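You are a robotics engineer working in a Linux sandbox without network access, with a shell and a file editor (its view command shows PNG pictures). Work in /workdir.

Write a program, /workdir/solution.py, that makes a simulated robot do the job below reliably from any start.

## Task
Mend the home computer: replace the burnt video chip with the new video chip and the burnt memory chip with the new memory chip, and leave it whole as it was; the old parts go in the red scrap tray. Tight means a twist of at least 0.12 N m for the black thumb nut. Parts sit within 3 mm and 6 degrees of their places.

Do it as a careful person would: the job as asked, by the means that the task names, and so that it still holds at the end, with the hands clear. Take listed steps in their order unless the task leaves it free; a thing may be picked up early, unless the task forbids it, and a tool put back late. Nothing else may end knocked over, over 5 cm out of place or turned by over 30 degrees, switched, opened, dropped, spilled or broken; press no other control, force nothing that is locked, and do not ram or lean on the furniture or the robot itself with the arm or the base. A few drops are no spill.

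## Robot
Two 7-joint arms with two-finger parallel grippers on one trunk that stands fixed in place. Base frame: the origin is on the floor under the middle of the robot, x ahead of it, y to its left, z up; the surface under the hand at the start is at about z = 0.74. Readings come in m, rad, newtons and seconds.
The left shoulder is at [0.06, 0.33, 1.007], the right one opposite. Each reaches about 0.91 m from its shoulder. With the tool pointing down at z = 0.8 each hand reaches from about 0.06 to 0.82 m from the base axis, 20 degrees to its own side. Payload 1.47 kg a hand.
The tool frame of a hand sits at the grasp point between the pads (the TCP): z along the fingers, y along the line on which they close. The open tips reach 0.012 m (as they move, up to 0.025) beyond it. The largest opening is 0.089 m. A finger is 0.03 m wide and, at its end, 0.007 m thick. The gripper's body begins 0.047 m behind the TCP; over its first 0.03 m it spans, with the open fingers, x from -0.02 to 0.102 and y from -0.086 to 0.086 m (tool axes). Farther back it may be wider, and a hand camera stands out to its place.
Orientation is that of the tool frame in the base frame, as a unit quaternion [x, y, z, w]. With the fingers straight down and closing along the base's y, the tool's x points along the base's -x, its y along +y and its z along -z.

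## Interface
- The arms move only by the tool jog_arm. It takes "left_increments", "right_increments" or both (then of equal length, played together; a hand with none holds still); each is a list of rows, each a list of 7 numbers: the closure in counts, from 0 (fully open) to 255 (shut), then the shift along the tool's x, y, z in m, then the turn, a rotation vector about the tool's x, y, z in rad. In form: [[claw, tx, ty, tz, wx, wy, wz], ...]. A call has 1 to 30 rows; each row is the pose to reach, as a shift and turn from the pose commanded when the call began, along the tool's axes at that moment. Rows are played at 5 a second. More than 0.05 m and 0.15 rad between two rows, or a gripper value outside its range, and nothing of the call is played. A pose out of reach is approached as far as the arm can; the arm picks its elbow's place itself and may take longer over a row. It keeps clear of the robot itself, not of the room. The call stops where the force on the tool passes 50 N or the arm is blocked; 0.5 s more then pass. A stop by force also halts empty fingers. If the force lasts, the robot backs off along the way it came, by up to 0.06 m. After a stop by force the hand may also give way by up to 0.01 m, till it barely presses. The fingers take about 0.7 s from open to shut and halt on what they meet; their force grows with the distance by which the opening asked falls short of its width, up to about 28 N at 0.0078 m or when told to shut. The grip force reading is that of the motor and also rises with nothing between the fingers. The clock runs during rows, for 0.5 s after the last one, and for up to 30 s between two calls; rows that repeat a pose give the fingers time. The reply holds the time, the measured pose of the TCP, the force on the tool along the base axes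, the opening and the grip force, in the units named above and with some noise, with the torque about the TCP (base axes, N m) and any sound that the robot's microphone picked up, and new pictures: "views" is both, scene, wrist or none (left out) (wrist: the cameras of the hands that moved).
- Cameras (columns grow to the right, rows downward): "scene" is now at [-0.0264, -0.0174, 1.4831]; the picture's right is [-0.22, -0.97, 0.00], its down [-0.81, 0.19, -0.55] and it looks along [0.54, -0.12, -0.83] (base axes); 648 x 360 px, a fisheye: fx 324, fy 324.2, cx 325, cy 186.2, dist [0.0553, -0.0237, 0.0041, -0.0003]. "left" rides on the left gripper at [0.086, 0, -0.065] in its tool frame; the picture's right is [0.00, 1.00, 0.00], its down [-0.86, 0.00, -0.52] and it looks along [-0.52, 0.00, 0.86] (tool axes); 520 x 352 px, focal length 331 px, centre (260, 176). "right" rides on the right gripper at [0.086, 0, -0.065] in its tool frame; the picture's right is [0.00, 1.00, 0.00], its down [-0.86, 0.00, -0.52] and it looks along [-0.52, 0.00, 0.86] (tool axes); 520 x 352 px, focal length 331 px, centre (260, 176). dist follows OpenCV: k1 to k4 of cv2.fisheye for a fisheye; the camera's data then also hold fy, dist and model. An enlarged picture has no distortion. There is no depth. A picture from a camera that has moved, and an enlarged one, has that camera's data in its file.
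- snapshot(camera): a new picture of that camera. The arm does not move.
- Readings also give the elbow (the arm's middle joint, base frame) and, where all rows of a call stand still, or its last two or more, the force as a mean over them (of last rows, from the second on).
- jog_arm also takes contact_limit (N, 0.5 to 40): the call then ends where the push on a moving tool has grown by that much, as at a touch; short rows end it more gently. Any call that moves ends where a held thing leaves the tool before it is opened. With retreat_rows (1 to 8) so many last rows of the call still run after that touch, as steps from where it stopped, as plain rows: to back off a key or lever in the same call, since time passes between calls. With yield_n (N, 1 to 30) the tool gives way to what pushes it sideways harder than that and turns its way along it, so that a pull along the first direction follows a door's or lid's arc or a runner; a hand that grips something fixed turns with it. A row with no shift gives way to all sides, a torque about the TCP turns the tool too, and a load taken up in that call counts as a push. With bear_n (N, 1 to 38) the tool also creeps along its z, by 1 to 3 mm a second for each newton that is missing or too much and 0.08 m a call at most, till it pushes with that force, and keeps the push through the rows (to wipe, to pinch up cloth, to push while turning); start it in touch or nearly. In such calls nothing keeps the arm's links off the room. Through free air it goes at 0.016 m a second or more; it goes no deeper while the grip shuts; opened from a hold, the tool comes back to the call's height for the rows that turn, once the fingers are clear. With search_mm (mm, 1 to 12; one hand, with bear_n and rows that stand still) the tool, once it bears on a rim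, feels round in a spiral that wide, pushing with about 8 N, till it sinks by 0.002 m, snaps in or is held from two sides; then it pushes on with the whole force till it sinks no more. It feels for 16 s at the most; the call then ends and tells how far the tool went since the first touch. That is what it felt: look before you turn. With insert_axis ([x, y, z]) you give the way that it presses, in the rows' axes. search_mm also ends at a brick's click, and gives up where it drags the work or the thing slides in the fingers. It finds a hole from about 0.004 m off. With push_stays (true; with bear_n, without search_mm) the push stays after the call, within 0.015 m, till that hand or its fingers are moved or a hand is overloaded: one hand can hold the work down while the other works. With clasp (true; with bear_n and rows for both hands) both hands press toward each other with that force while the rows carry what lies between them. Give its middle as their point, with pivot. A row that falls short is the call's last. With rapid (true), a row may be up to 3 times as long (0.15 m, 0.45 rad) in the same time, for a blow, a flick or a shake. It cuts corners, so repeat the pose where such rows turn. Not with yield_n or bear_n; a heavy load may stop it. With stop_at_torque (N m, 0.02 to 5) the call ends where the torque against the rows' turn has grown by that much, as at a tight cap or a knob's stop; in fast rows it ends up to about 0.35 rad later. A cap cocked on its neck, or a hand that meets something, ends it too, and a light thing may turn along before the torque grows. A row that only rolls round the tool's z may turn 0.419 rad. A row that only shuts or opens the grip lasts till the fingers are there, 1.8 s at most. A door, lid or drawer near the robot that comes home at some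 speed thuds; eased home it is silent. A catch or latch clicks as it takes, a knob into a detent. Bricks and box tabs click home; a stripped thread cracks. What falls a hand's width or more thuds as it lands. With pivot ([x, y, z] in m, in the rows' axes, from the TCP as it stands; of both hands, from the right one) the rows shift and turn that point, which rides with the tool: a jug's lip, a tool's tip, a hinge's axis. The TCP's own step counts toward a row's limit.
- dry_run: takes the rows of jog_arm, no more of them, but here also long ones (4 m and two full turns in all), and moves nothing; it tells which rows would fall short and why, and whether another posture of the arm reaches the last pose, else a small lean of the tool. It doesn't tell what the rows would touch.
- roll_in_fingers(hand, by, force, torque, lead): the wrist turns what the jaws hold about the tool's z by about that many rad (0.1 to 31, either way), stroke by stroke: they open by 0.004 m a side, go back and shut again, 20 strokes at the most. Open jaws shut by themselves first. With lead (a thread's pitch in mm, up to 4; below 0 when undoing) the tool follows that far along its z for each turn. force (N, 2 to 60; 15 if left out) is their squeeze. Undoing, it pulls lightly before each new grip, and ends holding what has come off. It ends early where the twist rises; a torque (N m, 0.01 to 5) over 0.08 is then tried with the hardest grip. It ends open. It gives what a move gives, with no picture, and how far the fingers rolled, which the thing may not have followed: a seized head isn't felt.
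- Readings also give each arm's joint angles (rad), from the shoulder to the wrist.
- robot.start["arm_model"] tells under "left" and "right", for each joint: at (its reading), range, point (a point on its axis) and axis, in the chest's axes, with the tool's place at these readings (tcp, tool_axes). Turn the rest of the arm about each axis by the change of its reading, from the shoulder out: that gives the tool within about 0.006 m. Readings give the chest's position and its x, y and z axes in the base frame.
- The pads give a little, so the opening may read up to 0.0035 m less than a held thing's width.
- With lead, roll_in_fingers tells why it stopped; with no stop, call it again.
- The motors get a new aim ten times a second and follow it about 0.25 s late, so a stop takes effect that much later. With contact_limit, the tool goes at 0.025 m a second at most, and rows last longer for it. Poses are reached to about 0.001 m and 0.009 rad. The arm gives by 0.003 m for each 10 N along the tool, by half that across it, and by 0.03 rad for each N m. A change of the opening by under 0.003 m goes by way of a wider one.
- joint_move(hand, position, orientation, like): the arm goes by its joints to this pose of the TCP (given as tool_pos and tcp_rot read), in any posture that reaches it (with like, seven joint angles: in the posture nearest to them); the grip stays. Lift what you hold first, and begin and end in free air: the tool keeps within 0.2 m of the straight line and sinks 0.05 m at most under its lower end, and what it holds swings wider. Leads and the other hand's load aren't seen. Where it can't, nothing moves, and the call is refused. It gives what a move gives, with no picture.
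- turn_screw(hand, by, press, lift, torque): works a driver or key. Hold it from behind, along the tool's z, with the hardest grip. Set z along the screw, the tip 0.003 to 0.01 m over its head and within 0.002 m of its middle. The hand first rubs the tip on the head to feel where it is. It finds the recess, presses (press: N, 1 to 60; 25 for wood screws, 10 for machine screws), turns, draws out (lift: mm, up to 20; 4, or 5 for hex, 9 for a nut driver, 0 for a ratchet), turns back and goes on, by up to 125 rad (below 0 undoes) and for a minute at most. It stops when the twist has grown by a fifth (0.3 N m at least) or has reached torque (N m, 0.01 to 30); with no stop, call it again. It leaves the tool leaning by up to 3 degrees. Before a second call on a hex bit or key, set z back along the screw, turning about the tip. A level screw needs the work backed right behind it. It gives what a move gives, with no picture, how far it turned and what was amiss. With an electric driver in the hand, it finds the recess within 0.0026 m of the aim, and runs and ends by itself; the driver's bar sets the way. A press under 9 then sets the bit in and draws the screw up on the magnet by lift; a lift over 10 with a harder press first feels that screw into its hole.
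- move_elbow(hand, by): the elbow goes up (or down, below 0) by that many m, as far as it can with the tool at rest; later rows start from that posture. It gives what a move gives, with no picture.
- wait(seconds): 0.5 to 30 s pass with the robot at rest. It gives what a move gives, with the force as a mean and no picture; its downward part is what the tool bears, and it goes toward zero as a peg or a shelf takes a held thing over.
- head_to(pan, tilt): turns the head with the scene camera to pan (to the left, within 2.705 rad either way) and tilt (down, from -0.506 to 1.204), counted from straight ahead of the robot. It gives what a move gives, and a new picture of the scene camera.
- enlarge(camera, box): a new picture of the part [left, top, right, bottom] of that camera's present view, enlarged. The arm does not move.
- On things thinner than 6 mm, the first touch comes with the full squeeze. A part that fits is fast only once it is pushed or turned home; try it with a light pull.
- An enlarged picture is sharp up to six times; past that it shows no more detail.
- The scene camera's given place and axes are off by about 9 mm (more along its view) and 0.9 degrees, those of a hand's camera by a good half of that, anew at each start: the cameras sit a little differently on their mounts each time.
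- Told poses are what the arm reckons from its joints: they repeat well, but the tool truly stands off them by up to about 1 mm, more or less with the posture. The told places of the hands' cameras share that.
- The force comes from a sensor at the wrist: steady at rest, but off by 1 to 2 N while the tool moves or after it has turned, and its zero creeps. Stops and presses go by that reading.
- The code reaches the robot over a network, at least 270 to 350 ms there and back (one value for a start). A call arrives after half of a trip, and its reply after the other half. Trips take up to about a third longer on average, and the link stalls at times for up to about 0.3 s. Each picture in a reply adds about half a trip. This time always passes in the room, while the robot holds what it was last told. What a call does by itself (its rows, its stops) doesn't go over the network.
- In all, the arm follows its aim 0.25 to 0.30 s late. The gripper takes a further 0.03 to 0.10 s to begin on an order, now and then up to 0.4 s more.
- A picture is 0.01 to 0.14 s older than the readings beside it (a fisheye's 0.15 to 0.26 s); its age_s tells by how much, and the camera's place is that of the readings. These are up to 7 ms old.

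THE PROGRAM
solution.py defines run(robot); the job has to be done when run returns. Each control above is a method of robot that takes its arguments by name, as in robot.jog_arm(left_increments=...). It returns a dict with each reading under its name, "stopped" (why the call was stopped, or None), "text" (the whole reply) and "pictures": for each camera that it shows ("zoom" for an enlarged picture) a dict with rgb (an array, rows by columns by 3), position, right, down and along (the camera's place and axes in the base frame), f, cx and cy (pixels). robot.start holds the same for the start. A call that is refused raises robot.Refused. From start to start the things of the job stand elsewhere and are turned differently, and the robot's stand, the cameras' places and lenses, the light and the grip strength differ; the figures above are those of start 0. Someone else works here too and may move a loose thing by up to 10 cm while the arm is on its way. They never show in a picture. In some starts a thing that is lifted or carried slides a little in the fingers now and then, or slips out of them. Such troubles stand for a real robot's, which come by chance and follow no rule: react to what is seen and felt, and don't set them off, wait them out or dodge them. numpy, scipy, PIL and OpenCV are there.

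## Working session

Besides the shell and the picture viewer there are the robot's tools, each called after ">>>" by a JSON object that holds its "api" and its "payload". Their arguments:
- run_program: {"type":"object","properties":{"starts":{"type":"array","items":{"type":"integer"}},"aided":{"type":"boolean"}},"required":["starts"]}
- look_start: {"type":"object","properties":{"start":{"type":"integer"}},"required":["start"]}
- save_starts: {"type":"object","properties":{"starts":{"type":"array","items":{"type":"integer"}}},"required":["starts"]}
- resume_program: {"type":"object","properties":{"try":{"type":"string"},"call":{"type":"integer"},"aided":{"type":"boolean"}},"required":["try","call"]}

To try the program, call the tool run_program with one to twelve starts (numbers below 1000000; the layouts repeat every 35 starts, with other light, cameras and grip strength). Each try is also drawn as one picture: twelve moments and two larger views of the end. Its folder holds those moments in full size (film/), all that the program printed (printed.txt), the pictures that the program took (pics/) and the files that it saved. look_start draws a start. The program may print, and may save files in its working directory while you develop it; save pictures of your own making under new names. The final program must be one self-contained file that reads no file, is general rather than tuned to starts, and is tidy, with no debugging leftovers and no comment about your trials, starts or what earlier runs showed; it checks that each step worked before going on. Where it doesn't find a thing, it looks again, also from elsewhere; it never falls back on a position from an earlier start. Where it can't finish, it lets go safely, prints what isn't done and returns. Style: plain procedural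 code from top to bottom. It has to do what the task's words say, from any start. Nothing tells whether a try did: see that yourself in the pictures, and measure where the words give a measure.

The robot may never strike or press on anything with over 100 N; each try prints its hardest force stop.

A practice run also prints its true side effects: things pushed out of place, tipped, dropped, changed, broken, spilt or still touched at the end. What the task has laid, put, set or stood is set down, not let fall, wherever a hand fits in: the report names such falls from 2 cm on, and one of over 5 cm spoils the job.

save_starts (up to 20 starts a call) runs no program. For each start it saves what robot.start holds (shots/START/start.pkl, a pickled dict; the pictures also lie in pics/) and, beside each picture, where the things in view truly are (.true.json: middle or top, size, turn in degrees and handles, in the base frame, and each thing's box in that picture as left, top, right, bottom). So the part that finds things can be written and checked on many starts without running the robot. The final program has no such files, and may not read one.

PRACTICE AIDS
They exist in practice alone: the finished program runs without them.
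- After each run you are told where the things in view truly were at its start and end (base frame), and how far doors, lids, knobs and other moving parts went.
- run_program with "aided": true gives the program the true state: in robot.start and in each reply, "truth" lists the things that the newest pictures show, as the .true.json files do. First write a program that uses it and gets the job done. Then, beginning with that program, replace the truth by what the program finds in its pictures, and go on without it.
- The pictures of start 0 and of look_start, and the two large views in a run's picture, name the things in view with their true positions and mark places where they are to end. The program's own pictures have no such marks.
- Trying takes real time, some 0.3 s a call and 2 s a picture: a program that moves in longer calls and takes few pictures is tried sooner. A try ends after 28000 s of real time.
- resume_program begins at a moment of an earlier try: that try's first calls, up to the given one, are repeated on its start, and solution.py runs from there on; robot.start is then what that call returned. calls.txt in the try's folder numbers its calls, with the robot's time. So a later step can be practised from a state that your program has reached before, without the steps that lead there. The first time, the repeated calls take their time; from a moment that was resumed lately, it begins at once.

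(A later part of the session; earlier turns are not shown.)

```bash
cd /workdir && ls && wc -l src/*.py && cat build.sh && cat src/b_robot.py
```

```text
alltruth.py
bench.py
build.sh
dev_tail.py
dv.py
ed.py
keep
lg.sh
lib0.py
lint.py
mont.py
mv.sh
pics
rect.py
runs
shots
snaps.py
solution.py
src
start0
t1.py
t2.py
t3.py
t4.py
t5.py
tab.py
tmp
verify.py
x_deep.py
x_drop.py
x_dry.py
x_sheet.py
x_slip.py
x_torque.py
x_tumble.py
  281 src/a_models.py
  276 src/b_robot.py
  381 src/c_vision.py
  330 src/d_finding.py
  534 src/e_handling.py
 1802 total
#!/bin/bash
# build.sh [final | extra dev file]
cd /workdir
python3 -c "import glob;open('tmp/core.py','w').write('\n\n\n'.join(open(f).read().strip('\n') for f in sorted(glob.glob('src/*.py')))+'\n')" 
if [ "$1" = final ]; then cp tmp/core.py solution.py; else cat tmp/core.py dev_tail.py $1 > solution.py; fi
python3 -c "import ast;ast.parse(open('solution.py').read())" && wc -l solution.py
# ---------------------------------------------------------------- the robot and the room round it

SIDE = {"left": 1, "right": -1}
BENCH_Z = 0.74
ARM_LENGTH, WRIST_BACK, WRIST_ASIDE, WRIST_RANGE = 0.645, 0.247, 0.076, 2.8
REST_POSTURE = (0.1, 0.5, -0.6, 1.6, 0.3, 1.1, -2.2)  # elbow up and a little out
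FULL_OPENING, FINGER_HALF_WIDTH = 0.0889, 0.015
CAMERA_MOUNT, PALM = (0.086, 0, -0.065), box(-25, 115, -65, 65, -47, -47)
FARTHEST_LOOKOUT, WORK_RADIUS, TRUNK_CLEARANCE = 0.86, 0.45, 0.3
CLUTTER_ASIDE, CLUTTER_HEIGHT = 0.32, 0.09
SHEET_BEHIND, SHEET_SLOPE = 0.265, 1.4  # instruction sheets lean on the wall behind the computer
MAP_MIDDLE, MAP_REACH, MAP_CELL = np.array([0.6, 0, BENCH_Z]), 0.7, 2 * MM

READING = {}   # the newest readings
SOUNDS = []    # what the microphone has picked up
SHOULDER = {}  # per hand
AIM = {}       # per hand: the commanded pose
OPENING = {}   # per hand: the commanded opening
BIAS = {}      # per camera or hand: the shift that makes their told places agree
HELD = {}      # hand, name, width and grip (the pose in the tool frame) of the part being carried
BENCH = {}     # maps: the "places" of their cells, "bare" where nothing lies, "heights" of other things


class Setback(Exception):
    """A step went wrong, but may be tried again."""


def note(reply):
    READING.update(reply)
    SOUNDS.extend(line for line in reply["text"].splitlines() if line.startswith("heard"))
    return reply


def tool_of(hand):
    """The measured pose of the tool."""
    turn = Rotation.from_quat(READING[hand + "_tcp_rot"]).as_rotvec()
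    return frame(READING[hand + "_tool_pos"] + BIAS[hand], turn)


def wrist_of(hand):
    """The angle of the last joint, counted so that it grows with the tool's yaw."""
    return SIDE[hand] * READING[hand + "_joint angles"][6]


def usual_yaw(hand):
    """The yaw that has the hand's camera on its inner side."""
    return -SIDE[hand] * np.pi / 2


def bearing(hand, pose):
    return np.arctan2(pose[1, 3] - SHOULDER[hand][1], pose[0, 3] - SHOULDER[hand][0])


def tip_reach(opening):
    """How far the fingertips stand out beyond the TCP."""
    return np.sqrt(0.055 ** 2 - (min(opening, FULL_OPENING) / 2 - 0.009) ** 2) - 0.030


def finger_blocks(opening):
    tip, half = tip_reach(opening) / MM, opening / 2 / MM
    return [box(-wide, wide, side * half, side * (half + thick), -47, tip - back)
            for side in (-1, 1) for wide, thick, back in ((15, 7, 0), (15, 13, 17), (16, 22, 42))]


def hand_points(opening):
    blocks = finger_blocks(opening) + [box(-20, 102, -86, 86, -55, -47), box(-45, 115, -50, 50, -85, -77)]
    return np.vstack([lattice(block, 8 * MM) for block in blocks])


def spare_reach(hand, pose):
    """How much farther the arm could stretch with the tool in this pose."""
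    way = pose[:3, 3] - WRIST_BACK * pose[:3, 2] - SHOULDER[hand]
    along = way @ pose[:3, 2]
    return ARM_LENGTH - np.hypot(np.sqrt(way @ way - along ** 2) - WRIST_ASIDE, along)


def in_reach(hand, pose):
    """The pose, leaned about the fingertips by as little as the arm needs to get there."""
    tips = placed(pose, UP * tip_reach(0))
    axis = np.array([np.sin(bearing(hand, pose)), -np.cos(bearing(hand, pose)), 0])
    step = frame(tips, axis * 0.5 * DEG) @ frame(-tips)
    while spare_reach(hand, pose) < 0 and pose[2, 2] < -0.4:
        pose = step @ pose
    return pose


def strain(hand, pose):
    """How awkward a pose is for the arm; infinite where it should not go."""
    (yaw, lean), way = yaw_and_lean(pose), bearing(hand, pose)
    twist, spare = abs(wrapped(yaw - way - 0.15 * SIDE[hand])), spare_reach(hand, pose)
    inward = max(-pose[:2, 2] @ (np.cos(way), np.sin(way)), 0)
    cramped = max(spare - 0.3, TRUNK_CLEARANCE - placed(pose, -UP * WRIST_BACK)[0], 0)
    if twist > 2.7 or inward > 0.5 or cramped > 0.1 or spare < 0:
        return np.inf
    return np.linalg.norm(lean) + inward + 8 * cramped + 0.05 * twist ** 2 + 0.1 * at_rest(hand)


def rest_pose(hand):
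    return pointing((0.56, 0.58 * SIDE[hand], 0.97), usual_yaw(hand))


def at_rest(hand):
    return apart(AIM[hand], rest_pose(hand)) < 0.02


def hand_for(pose):
    """The hand that is best placed to work at this pose."""
    if HELD:
        return HELD["hand"]
    return max(SIDE, key=lambda hand: min(spare_reach(hand, pointing(pose[:3, 3], 0)), 0.02)
               - 0.03 * at_rest(hand) + 0.01 * SIDE[hand] * pose[1, 3])


def cells(points):
    """The columns and rows of the maps at which these points lie."""
    last = 2 * round(MAP_REACH / MAP_CELL)
    return np.clip(np.round((points[:, :2] - MAP_MIDDLE[:2]) / MAP_CELL) + last // 2, 0, last).astype(np.int32)


def relief(thing):
    """A map of the heights of a thing's upper side; parts, unlike the computer and the tray, have no hollows."""
    layer = np.zeros_like(BENCH["heights"])
    slopes = np.array([axis / axis[2] for axis in (UP, *thing["pose"][:3, :3].T) if abs(axis[2]) > 0.5]).T
    for points, _, _ in thing["shapes"]:
        corners = placed(thing["pose"], points)
        outline = cells(corners)
        inside = np.zeros(np.ptp(outline, axis=0)[::-1] + 1, np.uint8)
        cv2.fillConvexPoly(inside, cv2.convexHull(outline - outline.min(axis=0)), 1)
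        rows, columns = (np.argwhere(inside) + outline.min(axis=0)[::-1]).T
        tops = ((corners @ slopes).max(axis=0) - BENCH["places"][rows, columns, :2] @ slopes[:2]).min(axis=1)
        layer[rows, columns] = np.maximum(tops, layer[rows, columns]) if "seat" in thing else tops
    return layer


def height_map(margin, without=None):
    """How high the things on the bench stand, each grown sideways by margin."""
    heights = BENCH["heights"]
    for name, thing in THINGS.items():
        if thing["pose"] is not None and name not in (without, HELD.get("name")):
            heights = np.maximum(heights, relief(thing))
    size = 2 * round(margin / MAP_CELL) + 1
    return cv2.dilate(heights, cv2.getStructuringElement(cv2.MORPH_ELLIPSE, (size, size)))


def clearance(heights, pose, points):
    """How far the points, fixed to this pose, could sink before they touch anything."""
    points = placed(pose, points)
    columns, rows = cells(points).T
    return (points[:, 2] - heights[rows, columns]).min()


def ground_at(place, without):
    """The height of the surface on which a thing would come to lie at that place."""
    columns, rows = cells(place + lattice(box(-10, 10, -10, 10, 0, 0), 4 * MM)).T
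    return np.median(height_map(0, without)[rows, columns])


# ---------------------------------------------------------------- moving

def jog(robot, hand, rows, **options):
    """Play rows of (opening, shift, turn) and keep track of the commanded pose."""
    before = tool_of(hand)
    table = [[round(255 * max(1 - opening / FULL_OPENING, 0)), *map(float, shift), *map(float, turn)]
             for opening, shift, turn in rows]
    reply = note(robot.jog_arm(**{hand + "_increments": table}, **options))
    OPENING[hand], shift, turn = rows[-1]
    straight = np.linalg.norm(turn) < DEG and np.linalg.norm(shift) > 2 * MM
    if straight and "row's line" in reply["text"]:
        way = AIM[hand][:3, :3] @ shift / np.linalg.norm(shift)
        AIM[hand] = moved(AIM[hand], way * (way @ (tool_of(hand) - AIM[hand])[:3, 3]))
    elif reply["stopped"] or "out of reach" in reply["text"]:
        AIM[hand] = tool_of(hand)
    else:
        AIM[hand] = AIM[hand] @ frame(shift, turn)
        AIM[hand] = frame(AIM[hand][:3, 3], turn_of(AIM[hand]))
    if HELD.get("hand") == hand:
        check_hold(robot, reply, before)
    return reply


def check_hold(robot, reply, before):
    """Notice a part that has slipped out since the tool was at before, and keep in mind where."""
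    hand, name = HELD["hand"], HELD["name"]
    if "left the tool" in reply["text"]:
        note(robot.wait(seconds=1.0))
    if READING[hand + "_opening"] < 0.35 * HELD["width"]:
        last = moved(before, (tool_of(hand) - before)[:3, 3] / 2) @ HELD["grip"]
        fallen = at_height(levelled(last, np.inf), ground_at(last[:3, 3], name))
        THINGS[name].update(pose=fallen, sure=False, seated=False)
        HELD.clear()
        set_opening(robot, hand, READING[hand + "_opening"] + 5 * MM)
        raise Setback(f"the {name} slipped out of the fingers")


def set_opening(robot, hand, opening):
    jog(robot, hand, [(opening, (0, 0, 0), (0, 0, 0))])


def path(hand, goal, stride):
    """Poses on the straight way to goal, turning the way that the last joint allows."""
    start = AIM[hand]
    (yaw, lean), (goal_yaw, goal_lean) = yaw_and_lean(start), yaw_and_lean(goal)
    turn = wrapped(goal_yaw - yaw)
    wrist = wrist_of(hand) + turn - bearing(hand, goal) + bearing(hand, start)
    turn += wrapped(wrist) - wrist
    shift, tip = goal[:3, 3] - start[:3, 3], goal_lean - lean
    count = int(max(np.linalg.norm(shift) / stride, (abs(turn) + np.linalg.norm(tip)) / 0.145)) + 1
    return [pointing(start[:3, 3] + share * shift, yaw + share * turn, lean + share * tip)
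            for share in np.arange(1, count + 1) / count]


def glide(robot, hand, goal, opening=None, **options):
    """Move straight to goal. Tells whether a touch, asked for by contact_limit, ended it."""
    opening = OPENING[hand] if opening is None else opening
    for _ in range(5):
        steps = [between(AIM[hand], pose) for pose in path(hand, goal, 0.025 if HELD else 0.045)]
        reply = jog(robot, hand, [(opening, step[:3, 3], turn_of(step)) for step in steps[:20]], **options)
        if reply["stopped"] and "left the tool" not in reply["text"]:
            if options:
                return True
            raise Setback(f"the {hand} arm was stopped: {reply['stopped']}")
        if len(steps) <= 20 and not reply["stopped"] and close_to(tool_of(hand), goal, 0.01, 5 * DEG):
            return False
    raise Setback(f"the {hand} arm did not get to its goal")


def settle(robot, hand, goal):
    """Take out what is left of the error after a move to goal."""
    tips = UP * tip_reach(0)
    for _ in range(3):
        now = tool_of(hand)
        if np.linalg.norm(placed(now, tips) - placed(goal, tips)) < 0.4 * MM and angle_between(now, goal) < 0.4 * DEG:
            break
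        AIM[hand] = now
        glide(robot, hand, goal)
    AIM[hand] = goal


def travel(robot, hand, goal, opening=None):
    """Go up, across and down to goal, clear of all known things and of the other hand."""
    for side in SIDE if apart(goal, rest_pose(hand)) > 0.02 else ():
        if side != hand or (not HELD and abs(READING[hand + "_joint angles"][0] - REST_POSTURE[0]) > 2.0):
            rest(robot, side)
    points = hand_points(READING[hand + "_opening"])
    if opening is not None:
        points = np.vstack([points, hand_points(opening)])
    if HELD.get("hand") == hand:
        points = np.vstack([points, placed(HELD["grip"], lattice(THINGS[HELD["name"]]["bounds"], 8 * MM))])
    tallest_loose = THINGS["scrap tray" if THINGS["shield"]["seated"] else "shield"]["top"]
    heights = np.maximum(height_map(12 * MM), BENCH_Z + tallest_loose - 6 * MM)
    start, goal = AIM[hand], in_reach(hand, goal)
    level = 12 * MM + max(pose[2, 3] - clearance(heights, pose, points)
                          for pose in [start] + path(hand, goal, 0.01))
    if level > start[2, 3] + 2 * MM:
        glide(robot, hand, in_reach(hand, at_height(start, level)))
    if level > goal[2, 3] + 2 * MM:
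        glide(robot, hand, in_reach(hand, at_height(goal, level)), opening)
    glide(robot, hand, goal, opening)


def rest(robot, hand):
    """Take a hand out of the way, and its arm back into the posture that it works best in."""
    goal = rest_pose(hand)
    if not at_rest(hand):
        travel(robot, hand, goal)
    if abs(np.subtract(READING[hand + "_joint angles"], REST_POSTURE)).max() > 1.0:
        note(robot.joint_move(hand=hand, position=list(goal[:3, 3] - BIAS[hand]), like=list(REST_POSTURE),
                              orientation=list(Rotation.from_matrix(goal[:3, :3]).as_quat())))
        AIM[hand] = tool_of(hand)


def feel_down(robot, hand, depth, force):
    """Lower the tool by depth at the most; tells whether it met that force."""
    return glide(robot, hand, moved(AIM[hand], -UP * depth), contact_limit=force)
```

```bash
cd /workdir && sed -n 1,420p src/e_handling.py
```

```text
# ---------------------------------------------------------------- taking and setting down

LEANS = np.arange(-30, 61, 6) * DEG  # away from the camera, whose housing is in the way
PLAY = 10 * MM  # by how much the fingers stand wider than a part before and after they hold it


def proper_grips(name):
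    """The tool poses, in the part's frame, with which the part goes into its seat."""
    thing = THINGS[name]
    place = thing["hold"].mean(axis=0) * [1, 1, 0] + UP * (thing["tips"] + tip_reach(np.ptp(thing["hold"][:, 1])))
    return [pointing(place, yaw) for yaw in np.arange(0, 360, 45 if name in STUDS else 180) * DEG]


def plumb_strain(hand, pose):
    """The strain of a pose from which the tool may hardly lean, even when a little higher."""
    reached = in_reach(hand, moved(pose, UP * 0.015))
    lean = angle_between(reached, pose)
    return strain(hand, reached) + 10 * lean if lean < 4.2 * DEG else np.inf


def onward_strain(hand, name):
    """How awkward for this hand the place is at which the part is to end."""
    if name.startswith("burnt"):
        return 8 * max(-spare_reach(hand, pointing(THINGS["scrap tray"]["pose"][:3, 3], 0)), 0)
    return plumb_strain(hand, pointing(seat_of(name)[:3, 3] + UP * 0.03, usual_yaw(hand)))


def plan_proper_grip(name):
    """(hand, tool pose, width) to take the part as it goes into its seat; None if it can't be."""
    thing, heights = THINGS[name], height_map(2 * MM, name)
    width = np.ptp(thing["hold"][:, 1])
    points = hand_points(width + PLAY)
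    plans = []
    for hand, grip in itertools.product(SIDE, proper_grips(name)):
        tool, at_seat = thing["pose"] @ grip, seat_of(name) @ grip
        if name in STUDS:
            at_seat = pointing(at_seat[:3, 3], usual_yaw(hand))
        cost = plumb_strain(hand, tool)
        if name.startswith("burnt"):
            cost += onward_strain(hand, name)
        else:
            cost += plumb_strain(hand, at_seat) + 0.1 * angle_between(tool, at_seat)
        if cost < np.inf and tilt_of(thing["pose"]) < DEG and clearance(heights, tool, points) > MM:
            plans.append((cost, hand, in_reach(hand, tool), width))
    return min(plans, key=first)[1:] if plans else None


def righting(name, grip):
    """The tool's roll and lean at which a part held with this grip is as upright as it can be.

    Toward its camera the tool can lean only till the palm comes down as low as the part.
    """
    x, y, z = grip[:3, 2]
    roll, lean = np.clip(-np.arcsin(np.clip(y, -1, 1)), -0.5, 0.5), np.clip(np.arctan2(x, -z), -1, LEANS[-1])
    while lean < LEANS[0]:
        upward = leaned((0, 0, 0), 0, roll, lean)[2, :3]
        if (PALM @ upward).min() > (placed(grip, THINGS[name]["bounds"]) @ upward).min():
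            break
        lean += 4 * DEG
    return roll, lean


def grip_directions(name, body):
    """Ways to close on a box of a part, as (cost, axis of the part, tool pose with the TCP at its middle).

    A way costs more where it is askew, above all to a thin box, or leaves the part tumbled or on end.
    """
    pose, sizes = THINGS[name]["pose"], np.ptp(body, axis=0)
    middle = placed(pose, body.mean(axis=0))
    for axis, sign, twist in itertools.product(range(3), (1, -1), np.array([0, -10, 10, -30, 30]) * DEG):
        across = sign * pose[:3, axis]
        slope = np.arcsin(np.clip(across[2], -1, 1))
        if abs(slope) > 45 * DEG or sizes[axis] + PLAY > FULL_OPENING:
            continue
        for roll, lean in itertools.product(np.array([0, -8, 8, -16, 16, -28, 28]) * DEG, LEANS):
            tool = leaned(middle, np.arctan2(across[1], across[0]) + np.pi / 2 + twist, roll - slope, lean)
            grip = between(tool, pose)
            stance = leaned(middle, 0, *righting(name, grip)) @ grip
            askew = (abs(twist) + abs(roll)) * max(2, 0.03 / sizes[axis])
            tumbled = (4 * tilt_of(stance) + 2 * abs(stance[2, 0])) * ("burnt" not in name)
            yield askew + tumbled + 0.1 * (axis != 1), axis, tool


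def easiest_grip(name, body, failed):
    """(cost, plan) of the easiest firm grip on a box of the part that is unlike the failed ones."""
    pose = THINGS[name]["pose"]
    with_part, without_part = height_map(2 * MM), height_map(2 * MM, name)
    sizes, solid = np.ptp(body, axis=0), lattice(body, MM)
    height = np.ptp(placed(pose, solid)[:, 2])
    hands = [(hand_points(size + PLAY), hand_points(size)) for size in sizes]
    pads = [lattice(box(-15, 15, 0, 0, -20, 0), 2 * MM) + UP * tip_reach(size) for size in sizes]
    faces = [[placed(pose, solid[solid[:, axis] == end]) for end in set(body[:, axis])] for axis in range(3)]
    onward = {hand: onward_strain(hand, name) if name.startswith("burnt") else 0 for hand in SIDE}
    plans = []
    for cost, axis, tool in grip_directions(name, body):
        lows = pads[axis] @ tool[2, :3]
        tool = tool @ frame(-pads[axis][lows < lows.min() + sizes.min()].mean(axis=0))
        cost += sum(np.exp(-3 * angle_between(between(pose, tool), old)) for old in failed)
        for hand in SIDE:
            effort, sideways = cost + strain(hand, tool) + onward[hand], np.cross(UP, tool[:3, 1])
            plans += [(effort + 25 * abs(aside), hand, axis, moved(tool, sideways * aside))
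                      for aside in np.array([0, -6, 6, -12, 12, -18, 18]) * MM if effort < np.inf]
    best = (np.inf, None)
    for cost, hand, axis, tool in sorted(plans, key=first):
        if cost > best[0]:
            break
        rise = UP - tool[2, 1] * tool[:3, 1]
        tool = moved(tool, -rise * height / 2)
        for _ in range(3):
            room = min(clearance(with_part, tool, hands[axis][0]), clearance(without_part, tool, hands[axis][1]))
            tool = moved(tool, rise / rise[2] * max(MM - room, 0))
        touching = [placed(np.linalg.inv(tool), face) for face in faces[axis]]
        area = min(((abs(face[:, 0]) < FINGER_HALF_WIDTH) & (face[:, 2] < tip_reach(sizes[axis]))).sum()
                   for face in touching) * MM ** 2
        firmness = area / min(*np.delete(sizes, axis), 0.018) ** 2
        if room > 0 and firmness > 0.35 and spare_reach(hand, tool) > 0:
            best = min(best, (cost + 3 * max(0.8 - firmness, 0), (hand, tool, sizes[axis])), key=first)
    return best


def plan_any_grip(name, failed):
    """(hand, tool pose, width) to take the part by its hold or as a whole, to move it elsewhere."""
    thing = THINGS[name]
    bodies = [thing["hold"]] + [thing["bounds"]] * (not np.allclose(thing["hold"], thing["bounds"]))
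    _, plan = min((easiest_grip(name, body, failed) for body in bodies), key=first)
    if plan is None:
        thing["sure"] = False
        raise Setback(f"no grip reaches the {name}")
    return plan


def locate_with_neighbours(robot, name):
    """Measure where a loose part is, and the tray and the pad if they may be in the way."""
    locate(robot, name)
    for other in ("scrap tray", "chip pad"):
        near = THINGS[other]
        if not near["sure"] and near["pose"] is not None and apart(near["pose"], THINGS[name]["pose"]) < 0.12:
            pose = examine(robot, other, near["pose"])
            near.update(pose=near["pose"] if pose is None else pose, sure=True)
            locate(robot, name)


def take(robot, name, failed):
    """Close the fingers on a part and lift it a little; failed holds the grips tried in vain."""
    thing = THINGS[name]
    if failed or not thing["seated"]:
        locate_with_neighbours(robot, name)
        thing["seated"] &= bool(apart(thing["pose"], seat_of(name)) < 3 * MM)
    if thing["seated"]:
        thing["pose"] = seat_of(name)
    proper = plan_proper_grip(name) if thing["seated"] or len(failed) % 3 < 2 else None
    hand, tool, width = proper or plan_any_grip(name, failed)
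    if proper and name in STUDS:
        thing["pose"] = frame(thing["pose"][:3, 3], UP * yaw_and_lean(tool)[0])
    failed.append(between(thing["pose"], tool))
    travel(robot, hand, moved(tool, UP * 0.02), width + PLAY)
    if not glide(robot, hand, tool, contact_limit=5):
        settle(robot, hand, tool)
    elif tool_of(hand)[2, 3] < tool[2, 3] + 2 * MM:
        glide(robot, hand, moved(tool_of(hand), UP * 0.5 * MM))
    else:
        raise Setback(f"the fingers met something on their way to the {name}")
    grip = between(tool_of(hand), thing["pose"])
    set_opening(robot, hand, 0.0)
    if abs(READING[hand + "_opening"] - width) > (min(4 * MM, 0.6 * width) if proper else 0.6 * width):
        set_opening(robot, hand, width + PLAY)
        raise Setback(f"the fingers missed the {name}")
    HELD.update(hand=hand, name=name, grip=grip, width=width, proper=bool(proper))
    if thing["seated"] and name in STUDS:
        unscrew(robot, hand)
    if glide(robot, hand, in_reach(hand, at_height(AIM[hand], tool[2, 3] + 0.016)), contact_limit=20):
        release(robot)
        thing["seated"] = True
        raise Setback(f"the {name} does not come free")
    thing["seated"] = False
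    failed.clear()


def release(robot):
    """Open the fingers and draw them up off the part."""
    hand, name = HELD["hand"], HELD["name"]
    THINGS[name].update(pose=levelled(tool_of(hand) @ HELD["grip"], 50 * DEG), sure=HELD["proper"])
    HELD.clear()
    set_opening(robot, hand, min(READING[hand + "_opening"] + PLAY + 2 * MM, FULL_OPENING))
    glide(robot, hand, in_reach(hand, moved(AIM[hand], UP * 0.03)))


def resting_tool(tool, place):
    """The tool pose, turned like tool, at which the held part rests with its middle over place."""
    shapes, part = THINGS[HELD["name"]]["shapes"], tool @ HELD["grip"]
    return moved(tool, place - (*middle_of(shapes, part)[:2], placed(part, corners_of(shapes))[:, 2].min()))


def set_down(robot, tool):
    """Lower the held part to about this tool pose, till it is felt to rest, and let go."""
    hand, name = HELD["hand"], HELD["name"]
    travel(robot, hand, moved(tool, UP * 0.055))
    if spare_reach(hand, moved(tool, UP * 0.055)) < 0:
        glide(robot, hand, in_reach(hand, moved(tool, UP * 0.02)))
    for _ in range(3):
        touched = glide(robot, hand, moved(tool, -UP * 0.018), contact_limit=3.5)
        if touched and tool_of(hand)[2, 3] < tool[2, 3] + (3 if HELD["proper"] else 6) * MM:
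            break
    if not touched or tool_of(hand)[2, 3] > tool[2, 3] + 0.012:
        raise Setback(f"the {name} did not come to rest where it should")
    release(robot)
    pose, corners = THINGS[name]["pose"], corners_of(THINGS[name]["shapes"])
    THINGS[name]["pose"] = moved(pose, -UP * clearance(height_map(0, name), pose, corners))


def free_places(name):
    """Bare places on the bench with room for the part and the fingers, nearest its seat first."""
    bare = BENCH["bare"] & (height_map(0) < BENCH_Z + MM)
    room = cv2.distanceTransform(bare, cv2.DIST_L2, 5) * MAP_CELL
    places = lattice(box(-300, 300, -400, 400, 0, 0), 0.015) + at_height(seat_of(name), BENCH_Z)[:3, 3]
    columns, rows = cells(places).T
    places = places[room[rows, columns] > max(THINGS[name]["radius"] + 0.012, 0.045)]
    return sorted(places, key=lambda place: apart(frame(place), seat_of(name)))


def plan_free_place():
    """The tool pose that stands the held part where it is easy to take to its seat."""
    hand, name = HELD["hand"], HELD["name"]
    seat, heights = seat_of(name), height_map(6 * MM)
    least = min(onward_strain(side, name) for side in SIDE)
    fitters = [side for side in SIDE if onward_strain(side, name) <= least + 0.5]
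    points = hand_points(READING[hand + "_opening"] + PLAY)
    best = (np.inf, None)
    for place in free_places(name):
        distance = 5 * apart(frame(place), seat)
        if distance < best[0] and any(0.05 < spare_reach(side, pointing(place, 0)) < 0.38 for side in fitters):
            for yaw in ALL_ROUND[::2]:
                tool = resting_tool(leaned(place, yaw, *righting(name, HELD["grip"])), place)
                tool = moved(tool, UP * max(BENCH_Z - placed(tool, points)[:, 2].min(), 0))
                askew = abs(wrapped(yaw_of(tool @ HELD["grip"]) - yaw_of(seat))) * (name not in STUDS)
                cost = distance + strain(hand, tool) - (np.pi - tilt_of(tool)) + 0.3 * askew
                if cost < best[0] and clearance(heights, tool, points) > -MM:
                    best = (cost, tool)
    if best[1] is None:
        raise Setback(f"there is no free place for the {name}")
    return best[1]


def put_aside(robot):
    """Stand the held part on a free place; a place at which that fails isn't tried again."""
    tool = plan_free_place()
    cell = cells((tool @ HELD["grip"])[None, :3, 3])[0]
    try:
        set_down(robot, tool)
    except Setback:
        cv2.circle(BENCH["bare"], cell.tolist(), 10, 0, -1)
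        raise


def plan_tray_place():
    """The tool pose that lays the held chip in the tray, tipped as little as reach allows.

    The fingers, or at worst the chip, may come down on the chip that is already there.
    """
    hand, tray, heights = HELD["hand"], THINGS["scrap tray"]["pose"], height_map(6 * MM)
    chip = placed(HELD["grip"], lattice(THINGS[HELD["name"]]["bounds"], 8 * MM))
    points = np.vstack([hand_points(READING[hand + "_opening"] + PLAY + 2 * MM), chip])
    plans = []
    for yaw, lean in itertools.product(ALL_ROUND, np.arange(-42, 57, 7) * DEG):
        over_origin = resting_tool(leaned((0, 0, 0), yaw, 0, lean), np.zeros(3))
        effort = abs((over_origin @ HELD["grip"])[2, 0]) + 0.1 * abs(wrapped(yaw - yaw_and_lean(AIM[hand])[0]))
        for place in lattice(box(-36, 36, -18, 18, TRAY_FLOOR, TRAY_FLOOR), 0.0095):
            tool = moved(over_origin, placed(tray, place))
            if spare_reach(hand, moved(tool, UP * 0.01)) > 0:
                plans.append((effort + strain(hand, tool) + 2 * np.hypot(abs(place[0]) - 0.024, place[1]), tool))
    best = (np.inf, None)
    for cost, tool in sorted(plans, key=first):
        if cost < best[0]:
            columns, rows = cells(placed(tool, chip)).T
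            under = heights[rows, columns].max() - tray[2, 3] - TRAY_FLOOR * MM
            lift = max(-clearance(heights, tool, points), 0)
            if max(under, lift) < 0.012:
                best = min(best, (cost + 150 * under + 60 * lift, moved(tool, UP * lift)), key=first)
    if best[1] is None:
        raise Setback("there is no place within reach in the scrap tray")
    return best[1]


def in_tray(name):
    place = between(THINGS["scrap tray"]["pose"], THINGS[name]["pose"])[:3, 3]
    return (abs(place) < THINGS["scrap tray"]["bounds"].max(axis=0) - 6 * MM).all()


# ---------------------------------------------------------------- fitting parts

THREAD_PITCH, THREAD_LENGTH = 0.8 * MM, 4.8 * MM
TIGHT = 0.17  # N m: the twist asked for, with room for the error of the sensor


def inspect_grip(robot):
    """Measure how the part sits in the fingers; tells whether it can be fitted like that."""
    hand, name = HELD["hand"], HELD["name"]
    shapes, doubt = THINGS[name]["shapes"], SLID_DOWN if name in STUDS else GRIPPED
    view = look(robot, hand, name, tool_of(hand) @ HELD["grip"], 0.012)
    poses = [refine([view], shapes, moved(view["tool"] @ HELD["grip"], -UP * slide * MM), doubt)
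             for slide in (0, -2, 2, 4, 6, 8)]
    scores = [quality(view, shapes, pose) - 0.01 * count for count, pose in enumerate(poses)]
    if max(scores) < THINGS[name]["enough"]:
        return False
    HELD["grip"] = between(view["tool"], poses[np.argmax(scores)])
    return HELD["grip"][2, 2] < -np.cos(5 * DEG)


def snapped():
    """Whether a part was heard to snap into its seat, and not to pop out again."""
    heard = " ".join(SOUNDS)
    return heard.count("snap") > heard.count("pop")


def insert(robot):
    """Bring the held part into its seat, or a nut onto its stud; tells whether it went in."""
    hand, name = HELD["hand"], HELD["name"]
    seat, entry = seat_of(name), THINGS[name]["entry"]
    home = THREAD_LENGTH if name in STUDS else 0.0
    if name in STUDS:
        seat = moved(seat, turn=UP * (usual_yaw(hand) - yaw_of(seat @ np.linalg.inv(HELD["grip"]))))

    def over_seat(shift):
        tool = in_reach(hand, moved(seat, shift) @ np.linalg.inv(HELD["grip"]))
        return moved(tool, (moved(seat, shift) - tool @ HELD["grip"])[:3, 3])

    travel(robot, hand, over_seat(UP * (entry + 0.012)))
    ring = [(0, 0, 0)] + [1.3 * MM * np.array([np.cos(a), np.sin(a), 0])
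                          for a in np.array([90, 270, 30, 210, 150, 330]) * DEG]
    for count, shift in enumerate(ring):
        if count in (0, 3) and not inspect_grip(robot):
            return False
        above = over_seat(shift + UP * (entry + 3 * MM))
        glide(robot, hand, above)
        settle(robot, hand, above)
        SOUNDS.clear()
        for force in (4, 6):
            glide(robot, hand, moved(above, -UP * (entry + 7 * MM - home)), contact_limit=force)
            height = (tool_of(hand) @ HELD["grip"] - seat)[2, 3]
            if height < home + 1.5 * MM or snapped():
                return True
        glide(robot, hand, above)
    return False


def press_home(robot, name):
    """Push a part that lies loose in its seat with the shut fingers till it snaps in."""
    above = placed(seat_of(name), UP * (THINGS[name]["top"] + tip_reach(0) + 6 * MM))
    hand = hand_for(seat_of(name))
    for force in (5, 10):
        travel(robot, hand, pointing(above, usual_yaw(hand)), 0.0)
        feel_down(robot, hand, 0.014, force)
        if snapped():
            return
    THINGS[name]["seated"] = False
    raise Setback(f"the {name} does not snap in")


def turn_wrist(robot, hand, wrist, lead=0.0, regrip=False, **options):
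    """Roll the tool till its last joint is at wrist, following a thread of that lead.

    With regrip the fingers let go for the roll and shut again after it.
    """
    angle = wrist_of(hand) - wrist
    opening = READING[hand + "_opening"] + PLAY if regrip else 0.0
    rows = [(opening, UP * lead * turn / (2 * np.pi), UP * turn)
            for turn in np.linspace(0, angle, int(abs(angle) / 0.415) + 2)]
    return jog(robot, hand, rows + [(0.0, *rows[-1][1:])] if regrip else rows[1:], **options)


def unscrew(robot, hand):
    """Turn the held nut stroke by stroke till a light pull lifts it."""
    turned = 0.0
    for stroke in range(14):
        if stroke:
            turn_wrist(robot, hand, -WRIST_RANGE, regrip=True)
        turned += WRIST_RANGE - wrist_of(hand)
        turn_wrist(robot, hand, WRIST_RANGE, THREAD_PITCH * (stroke < 8))
        if turned / (2 * np.pi) * THREAD_PITCH > THREAD_LENGTH:
            on_stud = AIM[hand]
            glide(robot, hand, moved(on_stud, UP * 5 * MM), contact_limit=5)
            if tool_of(hand)[2, 3] > on_stud[2, 3] + 3 * MM:
                return
            glide(robot, hand, on_stud)


def tighten(robot, hand):
    """Turn the held nut home; tells whether it is then felt to bear the twist of a tight nut.

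    After a stop the wrist swings back and slackens the nut, so these last turns have none.
    """
    turn_wrist(robot, hand, 1.5, regrip=True)
    turn_wrist(robot, hand, -0.5)
    set_opening(robot, hand, READING[hand + "_opening"] + PLAY)
    zero = READING[hand + "_moment"][2]
    set_opening(robot, hand, 0.0)
    for _ in range(12):
        turn_wrist(robot, hand, wrist_of(hand) - 0.1)
        if READING[hand + "_moment"][2] - zero > TIGHT:
            return True
    return False


def screw_on(robot):
    """Turn the held nut down its stud till it is tight, and let go."""
    hand, name = HELD["hand"], HELD["name"]
    grip = proper_grips(name)[0]
    centred = in_reach(hand, pointing((seat_of(name) @ grip)[:3, 3] + UP * THREAD_LENGTH, usual_yaw(hand)))
    set_opening(robot, hand, READING[hand + "_opening"] + PLAY)
    settle(robot, hand, centred)
    set_opening(robot, hand, 0.0)
    HELD["grip"] = np.linalg.inv(grip)
    glide(robot, hand, moved(centred, -UP * MM))
    for stroke in range(14):
        reply = turn_wrist(robot, hand, -WRIST_RANGE, THREAD_PITCH * (stroke < 7), stop_at_torque=TIGHT)
        if reply["stopped"] and tighten(robot, hand):
            release(robot)
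            return
        turn_wrist(robot, hand, WRIST_RANGE, regrip=True)
    release(robot)
```

```bash
cd /workdir && sed -n 420,540p src/e_handling.py; cat x_slip.py; cat dev_tail.py; cat lg.sh mv.sh
```

```text
    release(robot)
    raise Setback(f"the {name} does not get tight")


# ---------------------------------------------------------------- the job

def take_off(robot, name, failed):
    """Take a part off the computer and stand it on the bench."""
    take(robot, name, failed)
    put_aside(robot)
    if name == "shield":
        SURVEYS.append(survey(robot)[0])


def scrap(robot, name, failed):
    """Pull a burnt chip and lay it in the scrap tray; one that fell in there may stay if it can't be taken."""
    tray = THINGS["scrap tray"]
    if not tray["sure"]:
        locate(robot, "scrap tray")
    try:
        take(robot, name, failed)
    except Setback:
        if not in_tray(name):
            raise
    if HELD:
        locate(robot, "scrap tray")
        set_down(robot, plan_tray_place())
    THINGS[name]["sure"] = False
    locate(robot, name)
    if not in_tray(name):
        raise Setback(f"the {name} is not in the tray")


def fit(robot, name, failed):
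    """Take a part, by way of a free place if it lies awkwardly, and make it fast in its seat."""
    thing = THINGS[name]
    take(robot, name, failed)
    for _ in range(3):
        if not HELD["proper"]:
            put_aside(robot)
            take(robot, name, failed)
    if not (HELD["proper"] and insert(robot)):
        raise Setback(f"the {name} needs a better grip")
    if name in STUDS:
        screw_on(robot)
    else:
        release(robot)
    thing.update(pose=seat_of(name), sure=True, seated=True)
    error = between(seat_of(name), locate(robot, name))
    if np.linalg.norm(error[:3, 3]) > 2 * MM or angle_between(error, frame()) > 4 * DEG and name not in STUDS:
        thing["seated"] = name in STUDS and apart(error, frame()) < 3 * MM
        raise Setback(f"the {name} does not sit right")
    if name not in (*STUDS, "shield") and not snapped():
        press_home(robot, name)


def let_go(robot):
    """Get rid of a held part safely: on a free place, or else on whatever is under it."""
    try:
        if HELD:
            put_aside(robot)
    except Setback as setback:
        print("Setback:", setback)
        if HELD:
            feel_down(robot, HELD["hand"], 0.12, 4)
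            release(robot)


def attempt(robot, step, *arguments):
    """Do a step, again after each setback; tells whether it got done."""
    for _ in range(8):
        try:
            let_go(robot)
            step(robot, *arguments)
            return True
        except (Setback, robot.Refused) as setback:
            print("Setback:", setback)
    return False


def wake_up(robot):
    for table in (READING, SOUNDS, HELD, SURVEYS):
        table.clear()
    note(robot.start)
    list_things()
    BENCH["places"] = map_points(MAP_REACH, MAP_CELL) + MAP_MIDDLE
    BENCH["heights"] = np.float32(BENCH["places"][..., 2])
    for camera in (*SIDE, "scene"):
        BIAS[camera], LENS[camera] = np.zeros(3), np.zeros(7)
    for hand in SIDE:
        joint = robot.start["arm_model"][hand]["point"][0]
        SHOULDER[hand] = READING["chest position"] + np.array(joint) @ READING["chest axes"]
        AIM[hand], OPENING[hand] = tool_of(hand), FULL_OPENING
        FIRST_VIEW[hand] = view_from(robot.start["pictures"][hand], hand)


def run(robot):
    wake_up(robot)
    steps = [(take_off, name) for name in (*STUDS, "shield")]
    for kind, cover in (("video", "heat sink"), ("memory", "clock board")):
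        steps += [(take_off, cover), (scrap, f"burnt {kind} chip"), (fit, f"new {kind} chip"), (fit, cover)]
    steps += [(fit, name) for name in ("shield", *STUDS)]
    for step, name in list(steps) if attempt(robot, get_bearings) else ():
        if attempt(robot, step, name, []):
            steps.remove((step, name))
        elif THINGS[name]["seated"] or (step is fit and name not in STUDS):
            break
    for hand in SIDE:
        attempt(robot, rest, hand)
    for step, name in steps:
        print("Not done:", step.__name__.replace("_", " "), "the", name)
    if not steps:
        print("Both chips are replaced and the computer is shut again.")



_getattr = Proxy.__getattr__
SLIP = {"rng": None, "count": {}}
P_SLIP = {'nut': 0.07, 'shield': 0.1, 'sink': 0.15, 'clock': 0.15, 'burnt': 0.06, 'new': 0.25}
def _slipping(s, name):
    call = _getattr(s, name)
    if name != 'jog_arm': return call
    def g(**k):
        if SLIP['rng'] is None: SLIP['rng'] = np.random.default_rng(int(abs(s.start['pictures']['scene']['position'][0]) * 1e7))
        rng = SLIP['rng']
        key = HELD and HELD['hand'] + '_increments'
        if HELD and list(k) == [key] and SLIP['count'].get(HELD['name'], 0) < 1 + ('chip' not in HELD['name']):
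            rows = [list(r) for r in k[key]]
            p = next(v for w, v in P_SLIP.items() if w in HELD['name'])
            if np.linalg.norm(rows[-1][1:4]) > 0.015 and rng.uniform() < p * (1.5 if len(rows) > 3 else 0.7):
                SLIP['count'][HELD['name']] = SLIP['count'].get(HELD['name'], 0) + 1
                i = int(rng.integers(len(rows)))
                rows = (rows + [list(rows[-1]) for _ in range(3)])[:i + 3]
                for r in rows[i:]: r[0] = round(255 * (1 - (READING[HELD['hand'] + '_opening'] + 0.005) / FULL_OPENING))
                LOG('INDUCED', HELD['name'], i, len(k[key]))
                call(**{key: rows})
                r = dict(call(**{key: [[255, 0, 0, 0, 0, 0, 0]]})); r['stopped'] = 'left the tool'; r['text'] += '\nleft the tool'
                return r
        return call(**k)
    return g
Proxy.__getattr__ = _slipping


# ================= development only =================
import pickle, builtins, time, traceback, functools
np.set_printoptions(precision=1, suppress=True, linewidth=200)
DEV = {"n": 0, "depth": 0, "truth": {}, "t0": time.time()}
def LOG(*a):
    with open('log.txt', 'a') as f: builtins.print(f"{READING.get('t',0):6.1f}" + ' ' * (1+DEV['depth']), *a, file=f, sep=' ')
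def print(*a):
    key = str(a[:2] if a[0] == 'Setback:' else a[0])
    if key not in DEV: builtins.print(round(READING.get('t',0)), *a)
    DEV[key] = 1; LOG('PRINT', *a)
def SH(x):
    if isinstance(x, np.ndarray) and x.shape == (4, 4):
        t = tilt_of(x) / DEG
        return '(%.1f %.1f %.1f y%.1f t%.1f)' % (*(x[:3, 3] * 1000), yaw_of(x) / DEG, t if t<110 else t-180)
    if isinstance(x, (float, np.floating)): return '%.4f' % x
    if isinstance(x, dict): return 'view%s' % x.get('n') if 'told' in x else '{..}'
    if isinstance(x, (list, tuple)): return '[' + ' '.join(SH(y) for y in x[:4]) + ']' if len(x) and not isinstance(x[0], tuple) else '[..]'
    if isinstance(x, (str, int, bool, np.bool_)) or x is None: return str(x)
    return ''
def TRUE(name):
    key = {'shield': 'tin shield', 'computer': 'tin shield'}.get(name, 'thumb nut' if 'nut' in name else name)
    return ' '.join('T[%s y%s t%s z%s]' % (np.round(np.array(t['centre']) * 1000).astype(int), t.get('yaw'), t.get('tilt'), t.get('foot_top_z')) for t in READING.get('truth') or [] if key in t['name'] and 'centre' in t and 'goal' not in t['name'])
def spy(fn, after=None, before=False):
    f = globals()[fn]
    @functools.wraps(f)
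    def g(*a, **k):
        args = ' '.join(SH(x) for x in a).strip()
        if before: LOG('>', fn, args); DEV['depth'] += 1
        t = time.process_time()
        try: r = f(*a, **k)
        finally: DEV['depth'] -= before
        t = time.process_time() - t
        LOG(fn, args, '->', SH(r), after(r, *a, **k) if after else '', 'cpu%.1f' % t if t > 1.5 and not before else '')
        return r
    globals()[fn] = g
_view_from = view_from
def view_from(picture, camera):
    v = _view_from(picture, camera); v['n'] = DEV['n']; DEV['n'] += 1
    pickle.dump(dict(pic=picture, view={k: x for k, x in v.items() if k != 'rgb'}, lens={k: x.copy() for k, x in LENS.items()}, truth=DEV.get('last'), t=READING.get('t'), held=dict(HELD), bias={k: x.copy() for k, x in BIAS.items()},
                     things={k: (t['pose'], t['sure'], t.get('seated')) for k, t in THINGS.items()}), open('v%03d.pkl' % v['n'], 'wb'))
    return v
class Proxy:
    def __init__(s, robot): s.r = robot; s.start = robot.start; s.Refused = robot.Refused; s.calls = 0
    def __getattr__(s, name):
        def call(**k):
            r = getattr(s.r, name)(**k); s.calls += 1; DEV['calls'] = s.calls
            if r.get('pictures') and r.get('truth') is not None: DEV['last'] = READING['truth'] = r['truth']
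            skip = ('left_', 'right_', 'chest', 'head p', 't:', 'left joints', 'right joints')
            extra = ' | '.join(l for l in r['text'].split('\n') if not l.startswith(skip)).replace('the force on the tool changed by as much as was asked', 'TOUCH').replace("; the commanded pose now lies on the row's line, as far along as the tool got", '')
            if name == 'joint_move': LOG('joint_move', k['hand'], READING[k['hand'] + '_joint angles'], r[k['hand'] + '_joint angles'])
            if name == 'jog_arm':
                h = 'left' if 'left_increments' in k else 'right'
                with open('moves.txt', 'a') as f: builtins.print(s.calls, r['t'], h[0], len(k[h + '_increments']), k[h + '_increments'][-1][0], {a: b for a, b in k.items() if 'incr' not in a} or '', SH(frame(r[h + '_tool_pos'] + BIAS[h], Rotation.from_quat(r[h + '_tcp_rot']).as_rotvec())), 'F', r[h + '_force'], 'Mz', r[h + '_moment'][2], 'op', r[h + '_opening'], r[h + '_gripper_force'], 'j', ' '.join('%.1f'%x for x in r[h + '_joint angles']), extra[:200], file=f)
            if any(w in extra for w in ('reach', 'left the', 'blocked', 'thud', 'crack', 'passed')) and name not in ('enlarge','snapshot'): LOG('!!', s.calls, extra[:250])
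            return r
        return call
spy('sight', lambda r, v, s, *a, **k: 'sup %.2f like %.2f' % (support(v, s, r), likeness(v, s, r)))
spy('combine', lambda r, vs, s, *a, **k: ' '.join('%.2f/%.2f' % (support(v, s, r), likeness(v, s, r)) for v in vs))
spy('examine', lambda r, robot, name, *a, **k: TRUE(name))
spy('calibrate', lambda r, robot, h: '%s bias %s %s' % (LENS[h] * 1000, BIAS[h] * 1000, TRUE('computer')), True)
spy('get_bearings', lambda r, robot: ' '.join(n + SH(THINGS[n]['pose']) for n in THINGS if not THINGS[n]['sure']) + str({k: b * 1000 for k, b in BIAS.items()}), True)
spy('inspect_grip', lambda r, robot: SH(HELD['grip']) + SH(tool_of(HELD['hand']) @ HELD['grip']) + TRUE(HELD['name']))
spy('examine_pins', lambda r, robot, name, *a, **k: TRUE(name))
spy('combine_pins')
for _f in ('changes', 'candidates', 'plan_proper_grip', 'plan_any_grip', 'plan_tray_place', 'plan_free_place', 'insert', 'unscrew', 'screw_on', 'press_home'): spy(_f)
spy('tighten', lambda r, robot, h: READING[h + '_moment'][2])
spy('set_down')
spy('take', lambda r, *a: SH(HELD['grip']) + ' op %s' % READING[HELD['hand'] + '_opening'])
def _saved(fn):
    f = globals()[fn]
    @functools.wraps(f)
    def g(robot, name, *a):
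        LOG('>>>', fn, name, 'call', DEV.get('calls'), 'real', round(time.time() - DEV['t0']))
        pickle.dump({k: globals()[k] for k in ('THINGS', 'SHOULDER', 'AIM', 'OPENING', 'BIAS', 'HELD', 'BENCH', 'LENS', 'SURVEYS')}, open('s%04d.pkl' % DEV['calls'], 'wb'))
        return f(robot, name, *a)
    globals()[fn] = g
for _f in ('take_off', 'scrap', 'fit'): _saved(_f)
_run = run
def run(robot):
    try: _run(Proxy(robot))
    except Exception: print(traceback.format_exc()[-900:])
    LOG('END real', round(time.time() - DEV['t0']), 'pictures', DEV['n'])
#!/bin/bash
# lg.sh run t0 t1 [grep -v pattern]
awk -v a=$2 -v b=$3 '$1>=a && $1<=b' runs/$1/log.txt | grep -v "${4:-zzzz}" | sed -E 's/(sight view[0-9]+|combine \[[^]]*\]).* -> /\1 -> /; s/ t0\.0\)/)/g; s/  +/ /g' | cut -c1-${W:-230}
#!/bin/bash
awk -v a=$2 -v b=$3 '$2>=a && $2<=b' runs/$1/moves.txt | sed -E "s/\{'contact_limit': /{c/; s/stopped in row [0-9]+ \((left|right) hand\)://; s/  +/ /g" | cut -c1-${W:-170}
```

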